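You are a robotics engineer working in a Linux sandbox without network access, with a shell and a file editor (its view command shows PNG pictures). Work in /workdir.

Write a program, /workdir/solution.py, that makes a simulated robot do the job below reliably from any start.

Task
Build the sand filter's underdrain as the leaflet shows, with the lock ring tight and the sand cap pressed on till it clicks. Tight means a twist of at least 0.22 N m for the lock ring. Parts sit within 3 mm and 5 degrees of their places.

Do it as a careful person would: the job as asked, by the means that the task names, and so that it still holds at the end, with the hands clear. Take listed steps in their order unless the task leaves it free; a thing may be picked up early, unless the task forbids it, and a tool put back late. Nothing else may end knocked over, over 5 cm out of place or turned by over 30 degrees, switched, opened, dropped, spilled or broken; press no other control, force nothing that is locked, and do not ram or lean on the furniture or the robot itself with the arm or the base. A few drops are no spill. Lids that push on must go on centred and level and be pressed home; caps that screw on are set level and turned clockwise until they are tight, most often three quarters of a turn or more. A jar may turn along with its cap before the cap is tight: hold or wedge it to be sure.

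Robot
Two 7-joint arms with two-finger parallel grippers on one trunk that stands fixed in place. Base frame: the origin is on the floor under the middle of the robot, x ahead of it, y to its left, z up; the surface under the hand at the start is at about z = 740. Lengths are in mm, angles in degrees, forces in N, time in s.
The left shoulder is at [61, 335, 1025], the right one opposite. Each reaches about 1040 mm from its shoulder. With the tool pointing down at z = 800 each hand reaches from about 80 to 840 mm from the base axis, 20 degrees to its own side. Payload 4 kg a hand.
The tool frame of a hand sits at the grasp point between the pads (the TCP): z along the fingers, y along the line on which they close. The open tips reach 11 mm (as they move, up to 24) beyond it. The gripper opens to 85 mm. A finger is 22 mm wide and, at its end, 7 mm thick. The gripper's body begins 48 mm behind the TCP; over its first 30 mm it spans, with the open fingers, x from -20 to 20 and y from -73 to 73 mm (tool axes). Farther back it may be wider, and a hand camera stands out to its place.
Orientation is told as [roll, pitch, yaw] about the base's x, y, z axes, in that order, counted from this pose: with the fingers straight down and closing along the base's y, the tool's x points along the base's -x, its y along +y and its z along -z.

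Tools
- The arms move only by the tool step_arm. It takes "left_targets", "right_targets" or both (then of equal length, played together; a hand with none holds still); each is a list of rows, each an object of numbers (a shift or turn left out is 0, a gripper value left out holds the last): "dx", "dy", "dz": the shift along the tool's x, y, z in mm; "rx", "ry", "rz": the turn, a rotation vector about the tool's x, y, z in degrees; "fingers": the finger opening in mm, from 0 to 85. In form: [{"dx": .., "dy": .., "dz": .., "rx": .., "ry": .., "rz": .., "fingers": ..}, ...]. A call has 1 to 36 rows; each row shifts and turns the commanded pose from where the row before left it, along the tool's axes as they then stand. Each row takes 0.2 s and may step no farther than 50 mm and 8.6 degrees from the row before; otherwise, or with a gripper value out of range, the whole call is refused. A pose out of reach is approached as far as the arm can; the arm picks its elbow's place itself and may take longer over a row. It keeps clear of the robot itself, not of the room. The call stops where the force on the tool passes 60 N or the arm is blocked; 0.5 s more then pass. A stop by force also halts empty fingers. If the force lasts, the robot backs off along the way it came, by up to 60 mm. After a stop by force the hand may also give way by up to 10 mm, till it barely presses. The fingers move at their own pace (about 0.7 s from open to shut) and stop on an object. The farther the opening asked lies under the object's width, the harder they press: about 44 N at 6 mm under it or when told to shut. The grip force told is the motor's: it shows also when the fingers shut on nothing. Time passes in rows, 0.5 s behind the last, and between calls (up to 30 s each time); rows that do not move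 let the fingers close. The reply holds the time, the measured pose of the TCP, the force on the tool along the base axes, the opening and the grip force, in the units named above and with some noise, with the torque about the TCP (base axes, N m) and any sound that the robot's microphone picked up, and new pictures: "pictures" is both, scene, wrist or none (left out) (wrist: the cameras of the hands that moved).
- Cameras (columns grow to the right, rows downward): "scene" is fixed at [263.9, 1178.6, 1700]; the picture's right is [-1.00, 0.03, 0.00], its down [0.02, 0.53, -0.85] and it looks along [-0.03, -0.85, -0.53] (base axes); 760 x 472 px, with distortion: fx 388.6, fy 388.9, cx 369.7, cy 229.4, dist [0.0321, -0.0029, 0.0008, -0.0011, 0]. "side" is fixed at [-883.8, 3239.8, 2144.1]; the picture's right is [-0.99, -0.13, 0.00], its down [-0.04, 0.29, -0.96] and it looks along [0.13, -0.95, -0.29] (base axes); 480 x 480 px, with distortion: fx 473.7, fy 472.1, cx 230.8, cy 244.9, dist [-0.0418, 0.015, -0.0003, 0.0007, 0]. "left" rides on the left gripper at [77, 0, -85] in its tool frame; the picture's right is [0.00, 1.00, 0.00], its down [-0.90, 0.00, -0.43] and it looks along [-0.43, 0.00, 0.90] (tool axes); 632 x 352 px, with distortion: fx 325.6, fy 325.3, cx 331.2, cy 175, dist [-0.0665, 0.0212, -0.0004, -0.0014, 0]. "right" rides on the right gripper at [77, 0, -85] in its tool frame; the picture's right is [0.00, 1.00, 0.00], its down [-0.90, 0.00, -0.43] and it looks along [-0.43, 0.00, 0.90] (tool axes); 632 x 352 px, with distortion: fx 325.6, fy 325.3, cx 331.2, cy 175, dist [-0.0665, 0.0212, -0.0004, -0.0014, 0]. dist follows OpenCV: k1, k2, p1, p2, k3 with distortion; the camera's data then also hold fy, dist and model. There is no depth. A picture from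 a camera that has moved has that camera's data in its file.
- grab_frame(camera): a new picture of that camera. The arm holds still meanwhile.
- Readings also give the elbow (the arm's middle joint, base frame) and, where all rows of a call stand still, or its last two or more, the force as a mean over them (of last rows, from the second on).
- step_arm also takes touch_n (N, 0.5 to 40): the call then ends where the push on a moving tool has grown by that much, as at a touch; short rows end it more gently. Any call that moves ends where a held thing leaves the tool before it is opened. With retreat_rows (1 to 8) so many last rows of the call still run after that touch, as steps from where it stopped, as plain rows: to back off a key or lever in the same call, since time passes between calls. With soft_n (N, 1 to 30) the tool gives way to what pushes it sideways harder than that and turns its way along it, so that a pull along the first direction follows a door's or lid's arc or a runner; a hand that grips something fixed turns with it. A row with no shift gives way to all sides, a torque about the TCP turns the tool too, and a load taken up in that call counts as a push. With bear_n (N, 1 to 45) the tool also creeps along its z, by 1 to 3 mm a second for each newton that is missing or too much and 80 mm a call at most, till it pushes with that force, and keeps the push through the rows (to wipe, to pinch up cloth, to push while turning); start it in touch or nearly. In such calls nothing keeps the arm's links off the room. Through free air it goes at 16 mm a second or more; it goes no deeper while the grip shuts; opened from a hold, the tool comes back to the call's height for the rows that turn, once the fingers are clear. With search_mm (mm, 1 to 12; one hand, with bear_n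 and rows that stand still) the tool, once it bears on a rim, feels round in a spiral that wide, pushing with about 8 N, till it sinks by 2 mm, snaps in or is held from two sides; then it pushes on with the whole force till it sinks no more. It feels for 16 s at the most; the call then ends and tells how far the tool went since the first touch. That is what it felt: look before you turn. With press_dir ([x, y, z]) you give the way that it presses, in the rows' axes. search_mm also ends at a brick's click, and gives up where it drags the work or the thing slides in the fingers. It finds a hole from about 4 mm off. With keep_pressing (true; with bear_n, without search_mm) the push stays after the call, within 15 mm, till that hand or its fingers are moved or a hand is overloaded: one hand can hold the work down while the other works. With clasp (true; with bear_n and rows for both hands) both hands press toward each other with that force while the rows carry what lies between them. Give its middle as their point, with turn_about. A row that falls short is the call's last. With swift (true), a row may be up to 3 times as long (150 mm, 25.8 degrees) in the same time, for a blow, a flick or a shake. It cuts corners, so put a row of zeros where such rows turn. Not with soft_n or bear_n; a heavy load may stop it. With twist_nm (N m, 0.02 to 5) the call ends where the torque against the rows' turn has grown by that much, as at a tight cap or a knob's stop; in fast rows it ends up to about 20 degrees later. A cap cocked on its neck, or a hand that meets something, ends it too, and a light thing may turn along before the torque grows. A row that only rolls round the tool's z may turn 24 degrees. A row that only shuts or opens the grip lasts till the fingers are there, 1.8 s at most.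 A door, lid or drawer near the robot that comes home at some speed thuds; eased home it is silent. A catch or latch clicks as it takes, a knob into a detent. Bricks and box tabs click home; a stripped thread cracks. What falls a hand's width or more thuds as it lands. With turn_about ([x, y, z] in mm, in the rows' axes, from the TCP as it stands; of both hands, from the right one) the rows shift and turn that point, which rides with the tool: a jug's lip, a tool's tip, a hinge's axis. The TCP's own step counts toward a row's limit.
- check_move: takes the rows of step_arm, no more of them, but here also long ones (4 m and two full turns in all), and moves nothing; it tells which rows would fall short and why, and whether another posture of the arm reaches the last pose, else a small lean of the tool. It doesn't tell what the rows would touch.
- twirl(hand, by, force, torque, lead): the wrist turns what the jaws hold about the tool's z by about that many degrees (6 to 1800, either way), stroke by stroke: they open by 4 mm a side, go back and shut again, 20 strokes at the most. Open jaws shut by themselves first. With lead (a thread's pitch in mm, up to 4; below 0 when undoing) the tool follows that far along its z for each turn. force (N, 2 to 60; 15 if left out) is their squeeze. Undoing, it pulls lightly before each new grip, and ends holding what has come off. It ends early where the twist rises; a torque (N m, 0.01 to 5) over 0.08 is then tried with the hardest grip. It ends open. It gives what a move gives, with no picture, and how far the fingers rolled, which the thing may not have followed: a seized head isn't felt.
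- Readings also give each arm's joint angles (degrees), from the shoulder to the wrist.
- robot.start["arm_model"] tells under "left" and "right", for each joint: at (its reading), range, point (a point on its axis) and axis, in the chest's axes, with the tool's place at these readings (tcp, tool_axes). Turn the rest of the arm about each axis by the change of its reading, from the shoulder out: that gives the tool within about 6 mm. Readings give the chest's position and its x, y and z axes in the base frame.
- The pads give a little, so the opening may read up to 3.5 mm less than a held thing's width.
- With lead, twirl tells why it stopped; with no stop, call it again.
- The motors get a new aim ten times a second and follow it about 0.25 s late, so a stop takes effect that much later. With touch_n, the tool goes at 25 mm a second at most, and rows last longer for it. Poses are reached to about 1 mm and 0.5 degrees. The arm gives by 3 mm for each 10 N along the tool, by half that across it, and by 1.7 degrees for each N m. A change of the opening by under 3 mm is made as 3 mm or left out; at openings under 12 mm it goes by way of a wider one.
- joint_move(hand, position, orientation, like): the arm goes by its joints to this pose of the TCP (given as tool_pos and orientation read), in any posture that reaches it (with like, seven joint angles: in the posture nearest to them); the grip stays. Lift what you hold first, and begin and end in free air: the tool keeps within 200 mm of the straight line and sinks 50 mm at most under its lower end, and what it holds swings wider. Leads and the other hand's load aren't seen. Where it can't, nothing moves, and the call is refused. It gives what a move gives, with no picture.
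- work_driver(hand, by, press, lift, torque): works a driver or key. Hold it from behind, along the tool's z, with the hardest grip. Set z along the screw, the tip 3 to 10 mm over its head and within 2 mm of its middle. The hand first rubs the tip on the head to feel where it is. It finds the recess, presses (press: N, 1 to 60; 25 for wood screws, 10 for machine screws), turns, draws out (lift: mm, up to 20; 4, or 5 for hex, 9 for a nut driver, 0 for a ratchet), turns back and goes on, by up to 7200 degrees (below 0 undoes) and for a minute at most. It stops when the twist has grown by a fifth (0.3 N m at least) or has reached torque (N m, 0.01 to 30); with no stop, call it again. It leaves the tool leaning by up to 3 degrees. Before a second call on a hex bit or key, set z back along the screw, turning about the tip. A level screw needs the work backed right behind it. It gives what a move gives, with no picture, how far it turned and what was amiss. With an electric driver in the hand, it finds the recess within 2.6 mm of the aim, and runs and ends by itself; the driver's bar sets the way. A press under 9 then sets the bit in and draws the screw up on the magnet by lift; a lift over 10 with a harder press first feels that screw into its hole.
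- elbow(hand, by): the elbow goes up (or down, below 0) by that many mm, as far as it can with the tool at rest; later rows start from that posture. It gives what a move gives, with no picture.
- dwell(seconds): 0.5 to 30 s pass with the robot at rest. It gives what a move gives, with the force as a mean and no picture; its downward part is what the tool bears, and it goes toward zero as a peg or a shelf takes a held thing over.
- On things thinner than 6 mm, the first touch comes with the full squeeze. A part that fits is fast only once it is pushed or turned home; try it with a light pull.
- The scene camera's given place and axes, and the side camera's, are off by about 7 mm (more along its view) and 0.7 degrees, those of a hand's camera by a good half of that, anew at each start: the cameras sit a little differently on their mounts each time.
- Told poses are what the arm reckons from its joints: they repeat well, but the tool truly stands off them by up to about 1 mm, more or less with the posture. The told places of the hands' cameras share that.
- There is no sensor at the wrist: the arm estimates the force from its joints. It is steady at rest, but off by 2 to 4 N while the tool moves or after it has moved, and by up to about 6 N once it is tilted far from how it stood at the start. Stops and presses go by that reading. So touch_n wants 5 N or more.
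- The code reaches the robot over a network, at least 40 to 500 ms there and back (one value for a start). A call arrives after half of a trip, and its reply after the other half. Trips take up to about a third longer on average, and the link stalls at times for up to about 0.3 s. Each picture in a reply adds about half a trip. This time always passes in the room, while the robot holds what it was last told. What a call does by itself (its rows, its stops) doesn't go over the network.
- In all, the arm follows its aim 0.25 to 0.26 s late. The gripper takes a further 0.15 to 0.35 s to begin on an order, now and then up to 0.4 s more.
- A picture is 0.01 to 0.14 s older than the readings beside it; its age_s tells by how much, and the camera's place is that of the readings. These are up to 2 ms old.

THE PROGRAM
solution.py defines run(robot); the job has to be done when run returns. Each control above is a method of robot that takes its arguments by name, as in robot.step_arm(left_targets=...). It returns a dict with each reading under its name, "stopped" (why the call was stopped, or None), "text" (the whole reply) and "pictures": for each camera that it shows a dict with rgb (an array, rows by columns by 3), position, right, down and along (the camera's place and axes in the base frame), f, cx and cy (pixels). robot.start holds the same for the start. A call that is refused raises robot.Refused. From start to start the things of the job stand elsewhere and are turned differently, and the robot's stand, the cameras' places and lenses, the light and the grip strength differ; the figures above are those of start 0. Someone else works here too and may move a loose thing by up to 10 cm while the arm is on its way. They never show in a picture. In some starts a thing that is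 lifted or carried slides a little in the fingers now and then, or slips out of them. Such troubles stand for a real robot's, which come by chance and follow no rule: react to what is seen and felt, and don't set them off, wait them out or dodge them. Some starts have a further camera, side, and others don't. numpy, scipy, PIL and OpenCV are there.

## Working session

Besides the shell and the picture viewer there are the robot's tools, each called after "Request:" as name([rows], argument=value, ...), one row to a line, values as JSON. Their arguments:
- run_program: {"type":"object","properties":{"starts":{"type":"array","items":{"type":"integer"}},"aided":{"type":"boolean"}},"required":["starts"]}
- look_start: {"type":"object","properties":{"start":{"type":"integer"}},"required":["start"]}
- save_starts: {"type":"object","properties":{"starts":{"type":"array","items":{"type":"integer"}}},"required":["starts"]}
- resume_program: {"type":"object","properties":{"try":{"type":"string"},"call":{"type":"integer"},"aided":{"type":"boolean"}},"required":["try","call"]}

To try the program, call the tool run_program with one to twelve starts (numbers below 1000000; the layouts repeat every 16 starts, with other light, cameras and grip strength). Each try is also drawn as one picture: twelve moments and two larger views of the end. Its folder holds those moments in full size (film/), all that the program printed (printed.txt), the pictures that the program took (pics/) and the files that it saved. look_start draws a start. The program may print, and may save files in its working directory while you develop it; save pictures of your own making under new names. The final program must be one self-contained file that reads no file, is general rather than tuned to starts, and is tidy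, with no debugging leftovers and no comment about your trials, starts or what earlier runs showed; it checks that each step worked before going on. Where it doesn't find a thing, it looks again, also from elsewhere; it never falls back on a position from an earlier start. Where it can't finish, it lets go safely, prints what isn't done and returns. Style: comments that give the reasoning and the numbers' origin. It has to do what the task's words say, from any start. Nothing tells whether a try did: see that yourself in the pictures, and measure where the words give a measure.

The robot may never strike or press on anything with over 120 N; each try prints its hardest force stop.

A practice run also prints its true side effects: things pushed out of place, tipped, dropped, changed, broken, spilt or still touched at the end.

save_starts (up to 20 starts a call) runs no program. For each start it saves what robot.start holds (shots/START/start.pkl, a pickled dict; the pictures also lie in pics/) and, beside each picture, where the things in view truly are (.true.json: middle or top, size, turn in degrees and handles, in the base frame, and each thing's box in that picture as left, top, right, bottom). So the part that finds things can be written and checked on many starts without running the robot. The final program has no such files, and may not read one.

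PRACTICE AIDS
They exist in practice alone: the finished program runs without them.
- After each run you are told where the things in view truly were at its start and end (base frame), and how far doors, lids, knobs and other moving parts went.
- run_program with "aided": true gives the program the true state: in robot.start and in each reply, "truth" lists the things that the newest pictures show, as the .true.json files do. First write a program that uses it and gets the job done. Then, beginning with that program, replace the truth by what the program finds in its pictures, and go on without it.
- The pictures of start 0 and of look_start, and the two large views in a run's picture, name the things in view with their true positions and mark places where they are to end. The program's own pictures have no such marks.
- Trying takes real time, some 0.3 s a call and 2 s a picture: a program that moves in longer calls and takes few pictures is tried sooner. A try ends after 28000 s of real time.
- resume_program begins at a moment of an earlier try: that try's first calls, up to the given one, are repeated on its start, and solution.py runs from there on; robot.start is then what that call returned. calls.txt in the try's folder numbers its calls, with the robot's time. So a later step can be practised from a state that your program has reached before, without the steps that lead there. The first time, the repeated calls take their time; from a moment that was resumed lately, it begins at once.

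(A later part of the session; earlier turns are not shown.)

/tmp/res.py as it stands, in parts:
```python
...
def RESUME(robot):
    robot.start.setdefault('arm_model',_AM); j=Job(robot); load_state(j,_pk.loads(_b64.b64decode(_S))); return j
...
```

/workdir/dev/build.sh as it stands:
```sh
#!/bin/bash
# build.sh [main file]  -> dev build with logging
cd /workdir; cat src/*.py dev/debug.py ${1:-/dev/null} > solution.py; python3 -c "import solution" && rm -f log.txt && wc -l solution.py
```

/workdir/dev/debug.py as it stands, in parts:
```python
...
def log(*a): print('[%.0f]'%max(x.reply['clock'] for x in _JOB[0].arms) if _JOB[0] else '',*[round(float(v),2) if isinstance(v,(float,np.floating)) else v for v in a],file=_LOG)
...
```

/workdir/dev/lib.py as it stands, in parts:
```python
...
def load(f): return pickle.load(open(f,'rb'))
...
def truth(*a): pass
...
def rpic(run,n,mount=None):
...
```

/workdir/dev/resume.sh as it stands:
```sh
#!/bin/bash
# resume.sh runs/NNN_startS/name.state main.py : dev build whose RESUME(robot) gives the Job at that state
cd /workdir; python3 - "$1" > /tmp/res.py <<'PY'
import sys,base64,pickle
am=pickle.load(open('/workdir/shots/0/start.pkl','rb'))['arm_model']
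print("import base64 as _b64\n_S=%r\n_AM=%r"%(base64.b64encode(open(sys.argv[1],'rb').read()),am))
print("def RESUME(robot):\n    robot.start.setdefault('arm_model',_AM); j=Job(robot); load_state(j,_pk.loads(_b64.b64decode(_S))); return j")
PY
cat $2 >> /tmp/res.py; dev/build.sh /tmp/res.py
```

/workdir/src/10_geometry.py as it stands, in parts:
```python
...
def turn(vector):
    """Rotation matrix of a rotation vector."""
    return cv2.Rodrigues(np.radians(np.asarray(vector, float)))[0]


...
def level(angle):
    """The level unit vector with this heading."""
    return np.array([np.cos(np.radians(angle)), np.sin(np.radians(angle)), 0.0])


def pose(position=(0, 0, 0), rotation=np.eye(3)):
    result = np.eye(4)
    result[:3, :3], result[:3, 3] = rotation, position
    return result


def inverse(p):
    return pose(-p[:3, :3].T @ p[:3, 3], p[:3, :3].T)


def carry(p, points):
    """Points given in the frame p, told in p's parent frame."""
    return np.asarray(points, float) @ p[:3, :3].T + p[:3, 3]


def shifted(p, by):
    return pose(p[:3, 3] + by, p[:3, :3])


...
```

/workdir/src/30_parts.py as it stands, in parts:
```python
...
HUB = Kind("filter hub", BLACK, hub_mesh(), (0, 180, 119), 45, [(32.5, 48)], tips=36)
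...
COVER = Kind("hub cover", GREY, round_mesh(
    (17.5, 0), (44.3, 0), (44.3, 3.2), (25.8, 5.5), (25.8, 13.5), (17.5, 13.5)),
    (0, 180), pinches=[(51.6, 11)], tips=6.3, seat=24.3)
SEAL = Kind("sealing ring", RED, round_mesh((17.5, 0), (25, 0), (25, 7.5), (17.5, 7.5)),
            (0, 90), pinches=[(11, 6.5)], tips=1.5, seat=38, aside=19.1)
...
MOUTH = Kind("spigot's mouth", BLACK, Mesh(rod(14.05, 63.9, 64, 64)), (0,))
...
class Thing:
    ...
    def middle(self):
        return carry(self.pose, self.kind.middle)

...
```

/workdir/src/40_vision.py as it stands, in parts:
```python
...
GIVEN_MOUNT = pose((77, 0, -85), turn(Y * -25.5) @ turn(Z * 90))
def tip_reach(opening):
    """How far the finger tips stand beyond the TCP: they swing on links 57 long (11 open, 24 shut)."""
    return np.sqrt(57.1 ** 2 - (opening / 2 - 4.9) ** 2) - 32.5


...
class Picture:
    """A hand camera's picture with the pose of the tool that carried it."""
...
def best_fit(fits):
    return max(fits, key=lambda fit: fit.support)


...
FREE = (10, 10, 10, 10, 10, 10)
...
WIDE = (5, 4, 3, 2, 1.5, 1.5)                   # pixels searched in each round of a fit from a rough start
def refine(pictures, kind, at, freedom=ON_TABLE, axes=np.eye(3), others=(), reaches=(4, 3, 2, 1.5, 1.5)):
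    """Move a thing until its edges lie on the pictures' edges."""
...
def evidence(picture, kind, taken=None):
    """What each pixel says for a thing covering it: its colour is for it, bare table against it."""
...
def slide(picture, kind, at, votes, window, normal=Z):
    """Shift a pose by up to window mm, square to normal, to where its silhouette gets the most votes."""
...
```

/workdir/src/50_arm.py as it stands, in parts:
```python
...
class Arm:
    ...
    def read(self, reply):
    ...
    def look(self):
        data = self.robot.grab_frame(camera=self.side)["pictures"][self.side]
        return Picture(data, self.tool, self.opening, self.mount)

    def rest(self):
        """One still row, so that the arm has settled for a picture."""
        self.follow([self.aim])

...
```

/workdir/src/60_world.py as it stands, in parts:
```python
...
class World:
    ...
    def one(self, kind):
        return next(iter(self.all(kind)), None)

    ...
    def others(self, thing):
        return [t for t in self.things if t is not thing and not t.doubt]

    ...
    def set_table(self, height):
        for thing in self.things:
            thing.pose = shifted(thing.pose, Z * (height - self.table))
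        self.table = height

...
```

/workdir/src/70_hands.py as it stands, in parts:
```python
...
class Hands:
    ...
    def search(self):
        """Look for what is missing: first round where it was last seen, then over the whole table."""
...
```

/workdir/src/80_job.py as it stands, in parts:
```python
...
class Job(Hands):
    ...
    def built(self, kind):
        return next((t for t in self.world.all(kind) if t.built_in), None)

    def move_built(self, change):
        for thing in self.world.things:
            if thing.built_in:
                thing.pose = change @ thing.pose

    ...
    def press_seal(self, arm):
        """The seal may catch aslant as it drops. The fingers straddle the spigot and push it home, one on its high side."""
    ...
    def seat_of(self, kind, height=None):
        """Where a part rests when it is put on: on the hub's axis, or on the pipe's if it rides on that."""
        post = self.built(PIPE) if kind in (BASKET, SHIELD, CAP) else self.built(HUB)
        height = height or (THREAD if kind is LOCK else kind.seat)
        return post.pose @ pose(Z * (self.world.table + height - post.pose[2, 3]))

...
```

```bash
cd /workdir && export OMP_NUM_THREADS=1 OPENBLAS_NUM_THREADS=1 && grep -n -A32 "PICK sealing" runs/046_start313/log.txt | cut -c1-250; grep -n -B1 "PICK sealing" runs/046_start313/log.txt; ls dev/m_*; awk '$1>243 && $1<272' runs/045_start313/calls.txt | tr '\n' ';'; sed -n '/^class Thing/,$p' src/30_parts.py
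```

```text
264:[444] PICK sealing ring [413.21 -40.8  743.49] right cost 0.05 rpy [   0.   -0. -135.] twist -2.64
265-[447]   pic 81 right [385.2 -42.5 835.8]
266-[451]   pic 82 right [400.  -26.3 765.5]
267-[451]    at grasp 0.93 0.76 shift [-0.35 -0.08 -0.23] [-0.02 -1.25 -0.  ] in tool [-0.39 19.33 25.79] q [39.9, 42.2, -2.7, 104.4, 3.5, 33.4, 0.0]
268-[452]    closed 10.4 33.1 [-0.3  1.4  2.4]
269-[455]   pic 83 right [517.1  45.6 851.5]
270-[455]    grip [-0.46 19.1  26.09] free 0.98 0.58 [ 0.93  0.49 -0.07] [-0.01 -0.25  0.  ] 10.4
271-[455]    refit hub cover 0.68 0.81 [561.84  57.9  764.04] moved [0.14 0.65 0.  ] -0.0
272-[455]    refit spigot's mouth 0.98 1.0 [561.71  57.38 739.74] moved [-0.13 -0.52  0.  ] -0.0
273-[456]      settle [-0.1  -0.77  0.66]
274-[457]      settle [-0.    0.53  0.16]
275-[458]      settle [ 0.3   0.23 -0.74]
276-[459]      settle [-0.    0.03 -0.04]
277-[466]   pic 84 right [562.2  57.5 839.8]
278-[466]    find seal 0.95 0.64 [ 1.52 -0.69 43.79] 1.0
279-[466]       TRUE {'name': 'filter hub', 'centre': [563.0, 56.0, 772.0], 'size': [90.0, 90.0, 64.0], 'yaw': 174.0, 'tilt': 0, 'foot_top_z': [740.0, 804.0]}
280-[466]       TRUE {'name': 'sealing ring', 'centre': [562.0, 56.0, 782.0], 'size': [50.0, 50.0, 8.0], 'yaw': 174.0, 'tilt': 0, 'foot_top_z': [778.0, 786.0]}
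281-[466]    refit spigot's mouth 0.85 1.0 [562.37  55.62 739.74] moved [-0.92 -1.11  0.  ] -0.0
282-[469]      settle [ 0.27  0.72 -0.33]
283-[472]    pressed seal 31.9 of 32.5 [ 0.2 -0.6  2.9]
284-[474]   pic 85 right [546.1  41.8 896. ]
285-[474]    seated 0.96 0.85 [0.13 0.46 0.54] 2.05
286-[474]       TRUE {'name': 'filter hub', 'centre': [563.0, 56.0, 772.0], 'size': [90.0, 90.0, 64.0], 'yaw': 174.0, 'tilt': 0, 'foot_top_z': [740.0, 804.0]}
287-[474]       TRUE {'name': 'sealing ring', 'centre': [562.0, 56.0, 782.0], 'size': [50.0, 50.0, 8.0], 'yaw': 174.0, 'tilt': 0, 'foot_top_z': [778.0, 786.0]}
288-[474] STATE s18 calls 281
289-[474] PICK lock ring [ 429.29 -508.9   747.74] right cost 0.09 rpy [  0.  -0. 150.] twist 4.59
290-[478]   pic 86 right [ 413.4 -498.8  831.9]
291-[483]      settle [-0.78 -0.2   0.18]
292-[483]      settle [ 0.62 -0.6   0.38]
293-[484]      settle [-0.48  0.7   0.18]
294-[485]      settle [-0.38  0.5  -0.02]
295-[485]   pic 87 right [ 429.7 -509.7  763.2]
296-[485]    at grasp 0.85 1.0 shift [ 0.12 -0.13 -0.07] [ 0.01 -0.65  0.  ] in tool [-0.66 -0.37 23.46] q [-17.2, 39.3, 12.3, 113.8, -15.8, 28.3, 10.7]
263-[444] STATE s17 calls 256
264:[444] PICK sealing ring [413.21 -40.8  743.49] right cost 0.05 rpy [   0.   -0. -135.] twist -2.64
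dev/m_a.py
dev/m_b.py
dev/m_c.py
dev/m_prep.py
dev/m_s.py
dev/m_s2.py
244 421.8 s grab_frame;245 425.6 s step_arm;246 425.7 s grab_frame;247 427.0 s step_arm;248 428.0 s step_arm;249 429.8 s step_arm;250 429.9 s grab_frame;251 431.8 s step_arm;252 432.6 s step_arm;253 433.9 s step_arm;254 434.7 s step_arm;255 436.1 s step_arm;256 437.3 s step_arm;257 439.2 s step_arm;258 440.6 s step_arm;259 440.7 s grab_frame;260 443.8 s step_arm;261 445.0 s step_arm;262 445.8 s step_arm;263 447.8 s step_arm;264 448.6 s step_arm;265 450.2 s step_arm;266 451.2 s step_arm;267 451.3 s grab_frame;268 452.8 s step_arm;269 453.6 s step_arm;270 454.5 s step_arm;271 454.6 s grab_frame;class Thing:
    """A thing on the table, as last seen."""

    def __init__(self, kind, at):
        self.kind, self.pose = kind, at
        self.built_in = False
        self.doubt = 0.0                        # how far it may lie from its pose

    @property
    def middle(self):
        return carry(self.pose, self.kind.middle)

    @property
    def axis(self):
        return self.pose[:3, 2]

    @property
    def cloud(self):
        return carry(self.pose, self.kind.cloud)

    @property
    def tilt(self):
        return angle_between(self.axis, Z)

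    @property
    def yaw(self):
        return heading(self.axis if self.tilt > 20 else self.pose[:3, 0])

    def ready(self, table, angle=1.0, height=0.5):
        """Whether it rests on the table in its usual way."""
        return (abs(self.tilt - self.kind.tilts[0]) < angle
                and abs(carry(self.pose, self.kind.mesh.points)[:, 2].min() - table) < height)

    def settle(self, table):
        self.pose = self.kind.resting(np.append(self.middle[:2], table), self.kind.tilts[0], self.yaw)
```

```bash
cd /workdir && sed -n 20,251p src/50_arm.py
```

```text
    """Boxes (low and high corner, tool frame) round pads, links, body, wrist, camera, plug and wrist housing."""
    tip, y = tip_reach(opening), opening / 2
    links = min(y + 40, 74)
    return np.array([
        [(-11, y, tip - 38), (11, y + 13, tip)], [(-11, -y - 13, tip - 38), (11, -y, tip)],
        [(-20, -links, -95), (20, links, tip - 38)], [(-40, -40, -150), (40, 40, -80)],
        [(-48, -48, -HAND - 50), (48, 48, -150)], [(35, -17, -115), (97, 17, -78)],
        [(-60, -22, -120), (-35, 22, -80)], [(35, -48, -172), (84, 48, -128)]], float)


def box_cloud(boxes, spacing=20):
    """Points throughout these boxes, their corners among them."""
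    grids = [np.meshgrid(*(np.linspace(a, b, int((b - a) / spacing) + 2) for a, b in box.T)) for box in boxes]
    return np.vstack([np.stack(grid, -1).reshape(-1, 3) for grid in grids])


def gap_to_boxes(boxes, points):
    if not len(points):
        return np.inf
    outside = np.maximum(np.maximum(boxes[:, None, 0] - points, points - boxes[:, None, 1]), 0)
    return float(np.sqrt(np.min(np.sum(outside * outside, 2))))


def lowest(boxes, p):
    """The height of the lowest corner of boxes that are given in the frame p."""
    return p[2, 3] + (boxes * p[2, :3]).min(1).sum(1).min()


def tool_axes(yaw, pitch=0.0, roll=0.0):
    """Tool pointing down, then leaning about its x (roll) and about its closing line (pitch)."""
    return turn(Z * yaw) @ turn(X * roll) @ turn(Y * pitch) @ DOWN


def lean_and_yaw(rotation):
    """An orientation as a yaw and the turn vector that then leans the tool from straight down."""
    lean = swing(-Z, rotation[:, 2])
    return turn_vector(lean), heading(-(lean.T @ rotation)[:, 0])


def yaw_of(p):
    return lean_and_yaw(p[:3, :3])[1]


def backed(p, distance):
    return shifted(p, -distance * p[:3, 2])


def straight(start, end, step=45.0):
    """Poses along a straight line, within a row's limits."""
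    change = inverse(start) @ end
    n = int(max(norm(change[:3, 3]) / step, norm(turn_vector(change[:3, :3])) / 8.4)) + 1
    return [blend(start, end, (i + 1) / n) for i in range(n)]


class Arm:
    """One arm with its gripper and camera."""

    def __init__(self, robot, side):
        self.robot, self.side = robot, side
        self.sign = 1 if side == "left" else -1
        self.shoulder = np.add(robot.start["chest position"], robot.start["arm_model"][side]["point"][1])
        self.mount, self.table = GIVEN_MOUNT, TABLE      # both are measured with this arm's camera
        self.held, self.grip = None, None       # the thing in the fingers, and its pose in the tool frame
        self.pinched = 0.0                      # the opening at which they stopped on it
        self.bias = np.eye(4)                   # how far off that thing's pose a fit from so near lands
        self.sounds = []                        # what the microphone picked up in this arm's calls
        self.read(robot.start)
        self.aim = self.tool                    # rows count from the commanded pose, not the measured one

    def read(self, reply):
        self.reply = reply
        self.sounds += re.findall(r"heard[^\n]*", reply.get("text", ""))
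        self.tool = pose(reply[self.side + "_tool_pos"], from_rpy(*reply[self.side + "_orientation"]))
        self.opening = reply[self.side + "_opening"]
        self.squeeze = reply[self.side + "_finger_force"]
        self.force = np.array(reply[self.side + "_force"]) #D
        self.joints = reply[self.side + "_joint angles"]
        self.elbow = np.array(reply[self.side + "_elbow"])
        if self.held is not None:
            self.held.pose = self.tool @ self.grip

    def call(self, control, **arguments):
        """A control that moves this arm in its own way."""
        self.read(getattr(self.robot, control)(hand=self.side, **arguments))
        self.aim = self.tool
        return self.reply

    def follow(self, poses, fingers=None, **options):
        """Move through the poses, one a row. Returns why the arm stopped early, or None."""
        while poses:
            chunk, poses, rows = [self.aim] + poses[:36], poses[36:], []
            for before, after in zip(chunk, chunk[1:]):
                step = inverse(before) @ after
                rows.append(dict(zip(("dx", "dy", "dz", "rx", "ry", "rz"),
                                     map(float, (*step[:3, 3], *turn_vector(step[:3, :3]))))))
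                if fingers is not None:
                    rows[-1]["fingers"] = float(np.clip(fingers, 0, 85))
            self.read(self.robot.step_arm(**{self.side + "_targets": rows}, **options))
            # The tool rests within about 0.5 mm of the commanded pose, so each reading corrects the reckoning.
            self.aim = blend(chunk[-1], self.tool, 0.6)
            if self.reply["stopped"] or "bear_n" in options or not self.is_at(chunk[-1], 3, 2):
                self.aim = self.tool
            if self.reply["stopped"]:
                return self.reply["stopped"]
            if poses:                           # the next call starts from where the arm has really got
                poses = straight(self.aim, poses[0], 49) + poses[1:]
        return None

    def is_at(self, p, distance, angle):
        return alike(p, self.tool, distance, angle)

    def go(self, target, step=45.0, **options):
        return self.follow(straight(self.aim, target, step), **options)

    def nudge(self, shift, **options):
        """Shift the commanded pose, so that a correction made before is kept."""
        return self.go(shifted(self.aim, shift), **options)

    def roll(self, angle, step=24.0, lead=0.0, **options):
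        """Turn about the tool's z, clockwise as seen from behind, and follow a thread of this lead."""
        turns = np.linspace(0, angle, int(abs(angle) / (step + 1e-6)) + 2)[1:]
        return self.follow([self.aim @ pose(Z * lead * a / 360, turn(Z * a)) for a in turns], **options)

    def room_to_roll(self, way):
        """How far the tool can roll this way (1 or -1) while the last joint stays 25 degrees off its end."""
        return 150 - way * self.sign * self.joints[6]

    def settle(self, target, tolerance=0.4):
        """The joints stick by about 0.5 mm but read finely, so what is left over is moved again."""
        for _ in range(4):
            stop = self.go(target)
            error = target[:3, 3] - self.tool[:3, 3]
            log('     settle', error) #D
            if stop or norm(error * (1, 1, 0.5)) < tolerance:
                return stop
        return None

    def set_fingers(self, opening):
        """A row that only works the grip lasts till the fingers are there."""
        return self.follow([self.aim], fingers=opening)

    def hold(self, thing, at):
        """Note that a thing is held at about this pose. The pads keep its axis square to their closing line."""
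        kind, grip = thing.kind, inverse(self.tool) @ at
        axis, middle = unit(grip[:3, 2] * (1, 0, 1)), carry(grip, kind.middle)
        if kind.period:
            axes = swing(grip[:3, 2], axis) @ grip[:3, :3]
        else:                                   # a round thing's y is taken along the tool's
            axes = np.column_stack([np.cross(Y, axis), Y, axis])
        middle[1] = kind.aside
        self.held, self.grip = thing, pose(middle - axes @ kind.middle, axes)
        thing.pose = self.tool @ self.grip

    def look(self):
        data = self.robot.grab_frame(camera=self.side)["pictures"][self.side]
        return Picture(data, self.tool, self.opening, self.mount)

    def rest(self):
        """One still row, so that the arm has settled for a picture."""
        self.follow([self.aim])

    def wrist(self, p):
        return p[:3, 3] - HAND * p[:3, 2] - self.shoulder

    def forearm(self, p):
        """The forearm's direction at this pose, with the elbow up."""
        wrist = self.wrist(p)
        span, ahead = np.clip(norm(wrist), 120, UPPER_ARM + FOREARM - 1), unit(wrist)
        along = (UPPER_ARM ** 2 - FOREARM ** 2 + span ** 2) / (2 * span)
        elbow = along * ahead + np.sqrt(UPPER_ARM ** 2 - along ** 2) * unit(Z - ahead * ahead[2])
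        return unit(wrist - elbow)

    def reaches(self, p, spare=0.0):
        """Within reach, with the wrist bent neither to its stop (117 degrees) nor straight."""
        return (NEAREST + spare <= norm(self.wrist(p)) <= FARTHEST - spare
                and 14 < angle_between(self.forearm(p), p[:3, 2]) < 108)

    def twist(self, p):
        """The last joint's angle at this pose, counted about the tool's z. It ends at 175 either way."""
        bend_axis = np.cross(self.forearm(p), p[:3, 2])
        return heading(-(bend_axis @ p[:3, :3])[[1, 0]])

    def within_reach(self, p, lean=LEAN):
        """The pose, shifted level toward or away from the shoulder as far as reach and the upper arm's lean demand."""
        wrist, (ahead, up, _) = self.wrist(p), UPPER_ARM * level(90 - lean)
        out = norm(wrist[:2])
        low, high = (np.sqrt(max(limit ** 2 - wrist[2] ** 2, 0)) for limit in (NEAREST + 5, FARTHEST - 5))
        low = max(low, ahead + np.sqrt(max(FOREARM ** 2 - (wrist[2] - up) ** 2, 0)))
        return shifted(p, (np.clip(out, low, high) - out) * level(heading(wrist)))

    def sweep(self, start, end, other_way=False):
        """Poses from start (where the arm is now) to end, turning the way that the last joint has room for."""
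        (lean_a, yaw_a), (lean_b, yaw_b) = lean_and_yaw(start[:3, :3]), lean_and_yaw(end[:3, :3])
        now, then = self.sign * self.joints[6], self.twist(end)
        if abs(then) > 168 and now * then < 0:          # the elbow can lend the last few degrees
            then -= 360 * np.sign(then)
        unwind = now - then + wrap(heading(self.wrist(end)) - heading(self.wrist(start)))
        spin = unwind + wrap(yaw_b - yaw_a - unwind)
        if other_way:
            spin -= 360 * np.sign(spin)
        shift = end[:3, 3] - start[:3, 3]
        n = int(max(norm(shift) / 40, (abs(spin) + norm(lean_b - lean_a)) / 8.2)) + 1
        poses = [pose(start[:3, 3] + t * shift, turn(lean_a + t * (lean_b - lean_a)) @ tool_axes(yaw_a + t * spin))
                 for t in np.arange(1, n + 1) / n]
        between = [start] + [self.within_reach(p) for p in poses[:-1]] + [end]
        return [q for a, b in zip(between, between[1:]) for q in straight(a, b, 49)]

    def route(self, target, height, other_way=False):
        """Up to a height, across, and down to the target."""
        above = [self.within_reach(shifted(p, Z * (height - p[2, 3]))) if p[2, 3] < height - 1 else p
                 for p in (self.aim, target)]
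        up = straight(self.aim, above[0]) if above[0] is not self.aim else []
        down = straight(above[1], target) if above[1] is not target else []
        return up + self.sweep(*above, other_way) + down

    @property
    def flipped(self):
        """Whether the arm has got into the mirrored posture, where its first and third joints lie near their ends."""
        return self.joints[1] < 0 or abs(self.joints[2]) > 100

    def unflip(self):
        """Go by the joints to the same pose in the usual posture. The tool swings out, so it needs free air."""
        like = -self.sign * heading(self.wrist(self.tool)), 20, 0, 75, 0, 85, self.sign * self.twist(self.tool)
        self.call("joint_move", position=self.tool[:3, 3].tolist(), orientation=to_rpy(self.tool[:3, :3]), like=list(like))

    def raise_elbow(self):
        """The arm keeps whatever posture it drifts into, so the elbow is put back up now and then."""
        best = (self.wrist(self.tool) - FOREARM * self.forearm(self.tool) + self.shoulder)[2]
        if self.elbow[2] < best - 45 and not self.flipped:
            self.call("elbow", by=float(best - self.elbow[2]))
```

```bash
cd /workdir && export OMP_NUM_THREADS=1 OPENBLAS_NUM_THREADS=1 && cat > dev/m_h.py <<'E'
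def patch(j, hub=(564,62), seal=None):
    "put the built parts where try 045/313 had them"
    w=j.world; h=j.built(HUB); j.move_built(pose(np.append(np.array(hub)-h.pose[:2,3],0)))
    j.working=j.right; w.set_table(j.right.table)
    for a in j.arms: a.aim=a.tool; a.held=None
    w.one(SEAL).pose=j.seat_of(SEAL)
def run(robot):
    import traceback
    j=RESUME(robot); patch(j)
    try:
        arm=j.right; arm.rest()
        old=arm.follow
        def f(*a,**k):
            r=old(*a,**k); log('    at',carry(arm.tool,Z*tip_reach(arm.opening))-j.built(HUB).pose[:3,3],'open',arm.opening,r); arm.look(); truth('seal'); return r
        arm.follow=f
        j.press_seal(arm)
    except Exception: print(traceback.format_exc()[-400:]); log(traceback.format_exc())
E
dev/resume.sh runs/046_start313/s17.state dev/m_h.py
```

```text
2423 solution.py
```

Request:
resume_program(try="045_start313", call=258, aided=true)

```text
start 313: the program ran to its end; ended at 463 s after 29 calls; force stops 0; side effects: none; picture: runs/047_start313/film.png
truly, at the start (base frame, mm): filter hub middle [581.0, -119.0, 772.0], turned -171.0 degrees; slotted lateral middle [519.0, 190.0, 754.0], turned -168.0 degrees; slotted lateral middle [400.0, 226.0, 754.0], turned 109.0 degrees; slotted lateral middle [730.0, 104.0, 754.0], turned 114.0 degrees; slotted lateral middle [655.0, -4.0, 754.0], turned -179.0 degrees; slotted lateral middle [600.0, 79.0, 754.0], turned 159.0 degrees; slotted lateral middle [510.0, -18.0, 754.0], turned -177.0 degrees; slotted lateral middle [659.0, 217.0, 754.0], turned -19.0 degrees; slotted lateral middle [623.0, 360.0, 754.0], turned 71.0 degrees; hub cover middle [421.0, -385.0, 747.0], turned 97.0 degrees; sealing ring middle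 [413.0, -40.0, 744.0], turned 173.0 degrees; standpipe middle [750.0, -473.0, 827.0], turned 15.0 degrees; diffuser basket middle [619.0, -256.0, 756.0], turned 119.0 degrees; diffuser shield middle [480.0, -255.0, 746.0], turned 80.0 degrees; lock ring middle [429.0, -509.0, 748.0], turned 94.0 degrees; sand cap middle [529.0, -366.0, 751.0], turned -81.0 degrees
truly, at the end (base frame, mm): filter hub middle [563.0, 58.0, 772.0], turned 174.0 degrees; slotted lateral middle [479.0, 68.0, 754.0], turned 173.0 degrees; slotted lateral middle [627.0, 112.0, 754.0], turned 42.0 degrees; slotted lateral middle [569.0, 142.0, 754.0], turned 87.0 degrees; slotted lateral middle [509.0, 123.0, 754.0], turned 130.0 degrees; slotted lateral middle [552.0, -26.0, 754.0], turned -98.0 degrees; slotted lateral middle [496.0, 6.0, 754.0], turned -143.0 degrees; slotted lateral middle [617.0, -7.0, 754.0], turned -50.0 degrees; slotted lateral middle [646.0, 50.0, 754.0], turned -5.0 degrees; hub cover middle [563.0, 58.0, 771.0], turned 141.0 degrees; sealing ring middle [563.0, 58.0, 782.0], turned 178.0 degrees; standpipe middle [750.0, -473.0, 827.0], turned 15.0 degrees; diffuser basket middle [619.0, -256.0, 756.0], turned 119.0 degrees; diffuser shield middle [480.0, -255.0, 746.0], turned 80.0 degrees; lock ring middle [429.0, -509.0, 748.0], turned 94.0 degrees; leaflet middle [898.0, -170.0, 873.0], turned -84.0 degrees
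```

```bash
cd /workdir && cut -c1-210 runs/047_start313/log.txt | grep -v pic
```

```text
[442]     at [-0.08 -0.95 78.03] open 38.0 None
[442]       TRUE {'name': 'sealing ring', 'centre': [564.0, 60.0, 801.0], 'size': [50.0, 50.0, 8.0], 'yaw': 177.0, 'tilt': 30, 'foot_top_z': [783.0, 818.0]}
[442]    find seal 0.96 0.68 [-0.38 -1.77 60.57] 29.57
[442]       TRUE {'name': 'filter hub', 'centre': [563.0, 57.0, 772.0], 'size': [90.0, 90.0, 64.0], 'yaw': 174.0, 'tilt': 0, 'foot_top_z': [740.0, 804.0]}
[442]       TRUE {'name': 'sealing ring', 'centre': [564.0, 60.0, 801.0], 'size': [50.0, 50.0, 8.0], 'yaw': 177.0, 'tilt': 30, 'foot_top_z': [783.0, 818.0]}
[442]    refit spigot's mouth 0.7 0.94 [562.83  57.   739.74] moved [-0.32 -1.44  0.  ] -0.0
[446]     at [-0.39  0.1  77.63] open 38.0 None
[446]       TRUE {'name': 'sealing ring', 'centre': [564.0, 60.0, 801.0], 'size': [50.0, 50.0, 8.0], 'yaw': 177.0, 'tilt': 30, 'foot_top_z': [783.0, 818.0]}
[447]     at [-0.29  0.   75.97] open 0.0 None
[447]       TRUE {'name': 'sealing ring', 'centre': [564.0, 61.0, 801.0], 'size': [50.0, 50.0, 8.0], 'yaw': 178.0, 'tilt': 29, 'foot_top_z': [784.0, 817.0]}
[448]     at [ -3.12 -12.46  77.37] open 0.0 None
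[448]       TRUE {'name': 'sealing ring', 'centre': [564.0, 61.0, 801.0], 'size': [50.0, 50.0, 8.0], 'yaw': 178.0, 'tilt': 29, 'foot_top_z': [784.0, 817.0]}
[448]      settle [-0.14 -0.08 -0.93]
[450]     at [ -6.75 -25.18  64.07] open 0.0 None
[450]       TRUE {'name': 'sealing ring', 'centre': [563.0, 58.0, 782.0], 'size': [50.0, 50.0, 8.0], 'yaw': 178.0, 'tilt': 0, 'foot_top_z': [778.0, 786.0]}
[450]    wiped seal None [ -6.75 -25.18  64.07] [0.1 0.9 2.5]
[452]     at [ -6.51 -25.8   77.87] open 0.0 None
[452]       TRUE {'name': 'sealing ring', 'centre': [563.0, 58.0, 782.0], 'size': [50.0, 50.0, 8.0], 'yaw': 178.0, 'tilt': 0, 'foot_top_z': [778.0, 786.0]}
[453]     at [ -6.41 -25.59  79.33] open 38.0 None
[453]       TRUE {'name': 'sealing ring', 'centre': [563.0, 58.0, 782.0], 'size': [50.0, 50.0, 8.0], 'yaw': 178.0, 'tilt': 0, 'foot_top_z': [778.0, 786.0]}
[454]     at [-0.11  0.88 78.23] open 38.0 None
[454]       TRUE {'name': 'sealing ring', 'centre': [563.0, 58.0, 782.0], 'size': [50.0, 50.0, 8.0], 'yaw': 178.0, 'tilt': 0, 'foot_top_z': [778.0, 786.0]}
[454]    find seal 0.95 0.64 [ 1.06  1.8  42.83] 0.29
[454]       TRUE {'name': 'filter hub', 'centre': [563.0, 58.0, 772.0], 'size': [90.0, 90.0, 64.0], 'yaw': 174.0, 'tilt': 0, 'foot_top_z': [740.0, 804.0]}
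[454]       TRUE {'name': 'sealing ring', 'centre': [563.0, 58.0, 782.0], 'size': [50.0, 50.0, 8.0], 'yaw': 178.0, 'tilt': 0, 'foot_top_z': [778.0, 786.0]}
[454]    refit spigot's mouth 0.97 1.0 [563.16  59.06 739.74] moved [-0.74  0.27  0.  ] -0.0
[457]     at [ 0.25  0.08 77.83] open 38.0 None
[457]       TRUE {'name': 'sealing ring', 'centre': [563.0, 58.0, 782.0], 'size': [50.0, 50.0, 8.0], 'yaw': 178.0, 'tilt': 0, 'foot_top_z': [778.0, 786.0]}
[458]     at [ 0.26 -0.08 77.83] open 38.0 None
[458]       TRUE {'name': 'sealing ring', 'centre': [563.0, 58.0, 782.0], 'size': [50.0, 50.0, 8.0], 'yaw': 178.0, 'tilt': 0, 'foot_top_z': [778.0, 786.0]}
[458]      settle [-0.24  0.16  0.17]
[460]     at [ 0.15 -0.12 46.63] open 38.0 None
[460]       TRUE {'name': 'sealing ring', 'centre': [563.0, 58.0, 782.0], 'size': [50.0, 50.0, 8.0], 'yaw': 178.0, 'tilt': 0, 'foot_top_z': [778.0, 786.0]}
[460]    pressed seal 31.2 of 32.5 [-0.1  0.6  3.4]
[462]     at [-0.05 -0.62 76.63] open 38.0 None
[462]       TRUE {'name': 'sealing ring', 'centre': [563.0, 58.0, 782.0], 'size': [50.0, 50.0, 8.0], 'yaw': 178.0, 'tilt': 0, 'foot_top_z': [778.0, 786.0]}
[463]     at [-19.21   4.17 132.33] open 38.0 None
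[463]       TRUE {'name': 'sealing ring', 'centre': [563.0, 58.0, 782.0], 'size': [50.0, 50.0, 8.0], 'yaw': 178.0, 'tilt': 0, 'foot_top_z': [778.0, 786.0]}
```

```bash
cd /workdir && export OMP_NUM_THREADS=1 OPENBLAS_NUM_THREADS=1 && cat > solution.py <<'E'
def run(robot):
    r=robot.grab_frame(camera='right')
    t=r['truth']; t=t.get('things',t) if isinstance(t,dict) else t
    print(r['right_tool_pos'],r['right_opening'],[(x['centre'],x['tilt'],x['foot_top_z']) for x in t if 'seal' in x['name']])
E
ls -d runs/03[89]* runs/04[01]*; cat dev/m_s2.py
```

```text
runs/038_start114
runs/039_start111
runs/040_start8
runs/041_start12
def run(robot):
    import traceback
    j=RESUME(robot)
    try:
        w=j.world; hub=w.one(HUB); seal=w.one(SEAL)
        for a in j.arms: a.aim=a.tool
        arm=min(j.arms,key=lambda a:norm(a.tool[:3,3]-hub.middle)); j.working=arm; w.set_table(arm.table)
        seal.pose=j.seat_of(SEAL)
        j.press_seal(arm); j.confirm(arm,seal)
    except Exception: print(traceback.format_exc()[-900:])
    for l in open('log.txt'):
        if 'seal' in l and 'TRUE' not in l or 'seated' in l or 'refit' in l: print(l[:170].rstrip())
```

Request:
resume_program(try="045_start313", call=261, aided=true)

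```text
start 313: the program crashed; ended at 445 s after 1 calls; force stops 0; side effects: none; picture: runs/048_start313/film.png
truly, at the start (base frame, mm): filter hub middle [581.0, -119.0, 772.0], turned -171.0 degrees; slotted lateral middle [519.0, 190.0, 754.0], turned -168.0 degrees; slotted lateral middle [400.0, 226.0, 754.0], turned 109.0 degrees; slotted lateral middle [730.0, 104.0, 754.0], turned 114.0 degrees; slotted lateral middle [655.0, -4.0, 754.0], turned -179.0 degrees; slotted lateral middle [600.0, 79.0, 754.0], turned 159.0 degrees; slotted lateral middle [510.0, -18.0, 754.0], turned -177.0 degrees; slotted lateral middle [659.0, 217.0, 754.0], turned -19.0 degrees; slotted lateral middle [623.0, 360.0, 754.0], turned 71.0 degrees; hub cover middle [421.0, -385.0, 747.0], turned 97.0 degrees; sealing ring middle [413.0, -40.0, 744.0], turned 173.0 degrees; standpipe middle [750.0, -473.0, 827.0], turned 15.0 degrees; diffuser basket middle [619.0, -256.0, 756.0], turned 119.0 degrees; diffuser shield middle [480.0, -255.0, 746.0], turned 80.0 degrees; lock ring middle [429.0, -509.0, 748.0], turned 94.0 degrees; sand cap middle [529.0, -366.0, 751.0], turned -81.0 degrees
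truly, at the end (base frame, mm): filter hub middle [564.0, 62.0, 772.0], turned 174.0 degrees; slotted lateral middle [480.0, 70.0, 754.0], turned 175.0 degrees; slotted lateral middle [629.0, 115.0, 754.0], turned 40.0 degrees; slotted lateral middle [570.0, 146.0, 754.0], turned 88.0 degrees; slotted lateral middle [509.0, 125.0, 754.0], turned 133.0 degrees; slotted lateral middle [554.0, -22.0, 754.0], turned -97.0 degrees; slotted lateral middle [498.0, 9.0, 754.0], turned -141.0 degrees; slotted lateral middle [617.0, -4.0, 754.0], turned -52.0 degrees; slotted lateral middle [647.0, 52.0, 754.0], turned -8.0 degrees; hub cover middle [564.0, 62.0, 771.0], turned 141.0 degrees; sealing ring middle [565.0, 66.0, 801.0], turned 177.0 degrees; standpipe middle [750.0, -473.0, 827.0], turned 15.0 degrees; diffuser basket middle [619.0, -256.0, 756.0], turned 119.0 degrees; lock ring middle [429.0, -509.0, 748.0], turned 94.0 degrees; leaflet middle [898.0, -170.0, 873.0], turned -84.0 degrees
Traceback (most recent call last):
  File "solution.py", line 4, in run
    print(r['right_tool_pos'],r['right_opening'],[(x['centre'],x['tilt'],x['foot_top_z']) for x in t if 'seal' in x['name']])
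          ~^^^^^^^^^^^^^^^^^^
KeyError: 'right_tool_pos'
```

```bash
cd /workdir && cat > solution.py <<'E'
def run(robot):
    r=robot.grab_frame(camera='right'); s=robot.start
    t=r['truth']; t=t.get('things',t) if isinstance(t,dict) else t
    print(s.get('right_tool_pos'),s.get('right_orientation'),s.get('right_opening'),s.get('right_force'),s.get('stopped'),[(x['centre'],x['tilt'],x['foot_top_z']) for x in t if 'seal' in x['name']])
E
```

```text
(no output)
```

Request:
resume_program(try="045_start313", call=262, aided=true)

```text
start 313: the program ran to its end; ended at 446 s after 1 calls; force stops 0; side effects: none; picture: runs/049_start313/film.png
truly, at the start (base frame, mm): filter hub middle [581.0, -119.0, 772.0], turned -171.0 degrees; slotted lateral middle [519.0, 190.0, 754.0], turned -168.0 degrees; slotted lateral middle [400.0, 226.0, 754.0], turned 109.0 degrees; slotted lateral middle [730.0, 104.0, 754.0], turned 114.0 degrees; slotted lateral middle [655.0, -4.0, 754.0], turned -179.0 degrees; slotted lateral middle [600.0, 79.0, 754.0], turned 159.0 degrees; slotted lateral middle [510.0, -18.0, 754.0], turned -177.0 degrees; slotted lateral middle [659.0, 217.0, 754.0], turned -19.0 degrees; slotted lateral middle [623.0, 360.0, 754.0], turned 71.0 degrees; hub cover middle [421.0, -385.0, 747.0], turned 97.0 degrees; sealing ring middle [413.0, -40.0, 744.0], turned 173.0 degrees; standpipe middle [750.0, -473.0, 827.0], turned 15.0 degrees; diffuser basket middle [619.0, -256.0, 756.0], turned 119.0 degrees; diffuser shield middle [480.0, -255.0, 746.0], turned 80.0 degrees; lock ring middle [429.0, -509.0, 748.0], turned 94.0 degrees; sand cap middle [529.0, -366.0, 751.0], turned -81.0 degrees
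truly, at the end (base frame, mm): filter hub middle [564.0, 60.0, 772.0], turned 174.0 degrees; slotted lateral middle [480.0, 69.0, 754.0], turned 174.0 degrees; slotted lateral middle [629.0, 114.0, 754.0], turned 40.0 degrees; slotted lateral middle [570.0, 144.0, 754.0], turned 87.0 degrees; slotted lateral middle [510.0, 124.0, 754.0], turned 131.0 degrees; slotted lateral middle [554.0, -24.0, 754.0], turned -97.0 degrees; slotted lateral middle [498.0, 8.0, 754.0], turned -142.0 degrees; slotted lateral middle [617.0, -5.0, 754.0], turned -51.0 degrees; slotted lateral middle [647.0, 51.0, 754.0], turned -7.0 degrees; hub cover middle [563.0, 59.0, 771.0], turned 141.0 degrees; sealing ring middle [564.0, 63.0, 801.0], turned 178.0 degrees; standpipe middle [750.0, -473.0, 827.0], turned 15.0 degrees; diffuser basket middle [619.0, -256.0, 756.0], turned 119.0 degrees; lock ring middle [429.0, -509.0, 748.0], turned 94.0 degrees; leaflet middle [898.0, -170.0, 873.0], turned -84.0 degrees
[559.4, 44.0, 840.1] [-0.1, -0.1, 166.9] 0.0 [0.1, 1.5, 1.3] None [([564.0, 63.0, 801.0], 29, [784.0, 817.0])]
```

Request:
resume_program(try="045_start313", call=263, aided=true)

```text
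start 313: the program ran to its end; ended at 448 s after 1 calls; force stops 0; side effects: none; picture: runs/050_start313/film.png
truly, at the start (base frame, mm): filter hub middle [581.0, -119.0, 772.0], turned -171.0 degrees; slotted lateral middle [519.0, 190.0, 754.0], turned -168.0 degrees; slotted lateral middle [400.0, 226.0, 754.0], turned 109.0 degrees; slotted lateral middle [730.0, 104.0, 754.0], turned 114.0 degrees; slotted lateral middle [655.0, -4.0, 754.0], turned -179.0 degrees; slotted lateral middle [600.0, 79.0, 754.0], turned 159.0 degrees; slotted lateral middle [510.0, -18.0, 754.0], turned -177.0 degrees; slotted lateral middle [659.0, 217.0, 754.0], turned -19.0 degrees; slotted lateral middle [623.0, 360.0, 754.0], turned 71.0 degrees; hub cover middle [421.0, -385.0, 747.0], turned 97.0 degrees; sealing ring middle [413.0, -40.0, 744.0], turned 173.0 degrees; standpipe middle [750.0, -473.0, 827.0], turned 15.0 degrees; diffuser basket middle [619.0, -256.0, 756.0], turned 119.0 degrees; diffuser shield middle [480.0, -255.0, 746.0], turned 80.0 degrees; lock ring middle [429.0, -509.0, 748.0], turned 94.0 degrees; sand cap middle [529.0, -366.0, 751.0], turned -81.0 degrees
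truly, at the end (base frame, mm): filter hub middle [564.0, 62.0, 772.0], turned 174.0 degrees; slotted lateral middle [480.0, 70.0, 754.0], turned 175.0 degrees; slotted lateral middle [629.0, 115.0, 754.0], turned 40.0 degrees; slotted lateral middle [570.0, 146.0, 754.0], turned 87.0 degrees; slotted lateral middle [509.0, 125.0, 754.0], turned 132.0 degrees; slotted lateral middle [554.0, -22.0, 754.0], turned -97.0 degrees; slotted lateral middle [498.0, 8.0, 754.0], turned -141.0 degrees; slotted lateral middle [617.0, -5.0, 754.0], turned -52.0 degrees; slotted lateral middle [647.0, 52.0, 754.0], turned -8.0 degrees; hub cover middle [563.0, 62.0, 771.0], turned 142.0 degrees; sealing ring middle [561.0, 52.0, 800.0], turned 172.0 degrees; standpipe middle [750.0, -473.0, 827.0], turned 15.0 degrees; diffuser basket middle [619.0, -256.0, 756.0], turned 119.0 degrees; lock ring middle [429.0, -509.0, 748.0], turned 94.0 degrees; leaflet middle [898.0, -170.0, 873.0], turned -84.0 degrees; pipe holder middle [680.0, -385.0, 753.0], turned -90.0 degrees
[556.7, 30.6, 826.6] [0.0, -0.1, 166.9] 0.0 [0.0, -0.3, 1.2] None [([561.0, 52.0, 800.0], 51, [773.0, 826.0])]
```

```bash
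cd /workdir && export OMP_NUM_THREADS=1 OPENBLAS_NUM_THREADS=1 && dev/build.sh >/dev/null && sed -n '/^def rpic/,/^def /p' dev/lib.py | head -30; head -c 600 runs/045_start313/pics/295_right.json; echo; grep -c "find seal" runs/*/log.txt | grep -v ":0" | tr '\n' ' '; grep -n "MOUTH = " -B1 -A3 src/30_parts.py
```

```text
def rpic(run,n,mount=None):
    "picture n of a run, and the World as it stood before it"
    f='/workdir/runs/%s/p%03d'%(run,n); d=load(f+'.pkl'); data=dict(d['data'],rgb=cv2.imread(f+'.png')[:,:,::-1].copy())
    p=Picture(data,d['tool'],d['opening'],mount if mount is not None else GIVEN_MOUNT if d['mount'] is None else d['mount']); p.side=d['side']; p.n=n; p.opening=d['opening']; p.mount=d['mount']
    w=World(); w.table,w.border=d['table'],d['border']; w.held=None
    for n_,at,b,dd,h in d['things']:
        t=Thing(KINDS[n_],at); t.built_in,t.doubt=b,dd; w.things.append(t)
        if h: w.held=t
    return p,w
def zoom(p,kind,at,sc=5,others=(),g=0.7,pad=8,centre=None,half=None,dots=True):
{"position": [621.6, 110.6, 924.3], "right": [0.6455, -0.7638, -0.0006], "down": [-0.6868, -0.5807, 0.437], "along": [-0.3342, -0.2817, -0.8994], "f": 325.6, "cx": 331.2, "cy": 175.0, "fy": 325.3, "dist": [-0.0665, 0.0212, -0.0004, -0.0014, 0], "model": "radial", "age_s": 0.048}
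runs/036_start114/log.txt:1 runs/037_start114/log.txt:3 runs/038_start114/log.txt:2 runs/039_start111/log.txt:2 runs/040_start8/log.txt:3 runs/041_start12/log.txt:2 runs/043_start203/log.txt:1 runs/043_start209/log.txt:1 runs/043_start212/log.txt:1 runs/046_start313/log.txt:1 runs/047_start313/log.txt:2 93-LEAFLET = Kind("leaflet", WHITE, leaflet_mesh(), (0,), 360)
94:MOUTH = Kind("spigot's mouth", BLACK, Mesh(rod(14.05, 63.9, 64, 64)), (0,))
95-PARTS = (HUB, LATERAL, COVER, SEAL, LOCK, PIPE, BASKET, SHIELD, CAP)      # in the leaflet's order
96-
97-
```

```bash
cd /workdir && export OMP_NUM_THREADS=1 OPENBLAS_NUM_THREADS=1 && cat > /tmp/t1.py <<'E'
import sys; sys.path.insert(0,'/workdir/dev'); sys.path.insert(0,'/workdir')
from lib import *
import json,re,glob,ast
def fpic(f,like,opening=38):
    d=json.load(open(f+'.json')); d['rgb']=cv2.imread(f+'.png')[:,:,::-1].copy()
    cam=pose(d['position'],np.column_stack([d['right'],d['down'],d['along']]))
    u,_,vt=np.linalg.svd(cam[:3,:3]); cam[:3,:3]=u@vt
    return Picture(d,cam@inverse(GIVEN_MOUNT),opening,like.mount)
cases=[]
p0,w0=rpic('046_start313',84)
for n,h in ((295,(564,62)),(303,(564,62)),(307,(564,62))):
    _,w=rpic('046_start313',84); cases.append((f'045/{n}',fpic(f'/workdir/runs/045_start313/pics/{n}_right',p0),w,np.array(h,float)))
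for run in '036_start114 037_start114 038_start114 039_start111 040_start8 041_start12 043_start203 043_start209 043_start212 046_start313 047_start313'.split():
    L=open(f'/workdir/runs/{run}/log.txt').read().split('\n'); n=None
    for i,l in enumerate(L):
        m=re.search(r'pic (\d+)',l)
        if m: n=int(m.group(1))
        if 'find seal' in l and 'filter hub' in L[i+1]:
            h=ast.literal_eval(L[i+1].split('TRUE ')[1])['centre'][:2]; s=ast.literal_eval(L[i+2].split('TRUE ')[1]) if 'TRUE' in L[i+2] else {}
            p,w=rpic(run,n); cases.append((f'{run}/{n} t{s.get("tilt")} z{s.get("centre",[0]*3)[2]}',p,w,np.array(h)))
import pickle
if __name__=='__main__':
  for name,p,w,h in cases:
    hub,cover,seal=w.one(HUB),w.one(COVER),w.one(SEAL)
    for t in (hub,cover): t.pose=shifted(t.pose,(*(h-hub.pose[:2,3] if t is hub else h-cover.pose[:2,3]),0)) if name.startswith('045') else t.pose
    votes=evidence(p,SEAL)
    hangs=[pose(Z*up) for up in (SEAL.seat,44,50,56,HUB.length)]+[pose(Z*up,turn(level(a)*t)) for up,t in ((44,10),(52,10),(56,20)) for a in range(0,360,30)]
    fit=best_fit(refine([p],SEAL,slide(p,SEAL,hub.pose@g,votes,10)[1],FREE,others=[hub],reaches=WIDE) for g in hangs)
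    seal.pose=fit.pose
    oth=[seal]
    a=refine([p],MOUTH,shifted(hub.pose,(*(seal.pose[:2,3]-hub.pose[:2,3]),0)),others=w.others(hub),reaches=(5,3,2,1.5,1.5))
    c=refine([p],COVER,cover.pose,others=w.others(cover),reaches=(5,3,2,1.5,1.5))
    b=refine([p],MOUTH,shifted(hub.pose,(*(c.pose[:2,3]-hub.pose[:2,3]),0)),others=w.others(hub),reaches=(5,3,2,1.5,1.5))
    print(name,'seal %.2f t%.0f z%.0f'%(fit.support,seal.tilt,seal.middle[2]-w.table),np.round(seal.pose[:2,3]-h,1),'| mouth %.2f %.2f'%(a.support,a.share),np.round(a.pose[:2,3]-h,1),'| cover %.2f %.2f'%(c.support,c.share),np.round(c.pose[:2,3]-h,1),'| mouth %.2f'%b.support,np.round(b.pose[:2,3]-h,1))
E
cd /tmp && python3 /tmp/t1.py
```

```text
045/295 seal 0.93 t30 z61 [-0.5 -1.9] | mouth 0.77 0.91 [-1.  -3.4] | cover 0.32 0.37 [-0.4 -0.4] | mouth 0.32 [-0.6  0. ]
045/303 seal 0.37 t21 z62 [-4.9 -9.2] | mouth 0.22 0.83 [-5.4 -9.7] | cover 0.73 0.55 [0.2 1.3] | mouth 0.77 [-0.   1.7]
045/307 seal 0.43 t26 z60 [-2.7 -6.4] | mouth 0.16 0.77 [-3.1 -6.4] | cover 0.80 0.52 [0.3 1.3] | mouth 0.81 [-0.2  1.7]
043_start203/77 t12 z798.0 seal 0.97 t12 z55 [-0.3 -0.8] | mouth 0.69 1.00 [ 0.6 -0.5] | cover 0.87 0.41 [ 0.3 -0.2] | mouth 0.72 [ 0.7 -0.4]
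043_start209/88 t0 z782.0 seal 0.92 t1 z42 [ 1.  -0.5] | mouth 0.98 1.00 [ 0.4 -0.4] | cover 0.86 0.47 [0.1 0.2] | mouth 0.98 [ 0.4 -0.4]
043_start212/92 t0 z782.0 seal 0.97 t1 z41 [-0.4 -0.8] | mouth 0.77 1.00 [-0.7  0.3] | cover 0.80 0.49 [0.1 0.4] | mouth 0.74 [-0.4  0.5]
046_start313/84 t0 z782.0 seal 0.95 t1 z44 [0.3 0.7] | mouth 0.85 1.00 [-0.6 -0.4] | cover 0.61 0.50 [-0.3  0.6] | mouth 0.85 [-0.6 -0.4]
047_start313/82 t30 z801.0 seal 0.96 t30 z61 [0.2 1.4] | mouth 0.70 0.94 [-0.2  0. ] | cover 0.34 0.50 [1.1 3.7] | mouth 0.30 [0.9 4.2]
047_start313/90 t0 z782.0 seal 0.95 t0 z43 [0.9 0.8] | mouth 0.97 1.00 [0.2 1.1] | cover 0.68 0.53 [0.2 0.4] | mouth 0.97 [0.2 1.1]
```

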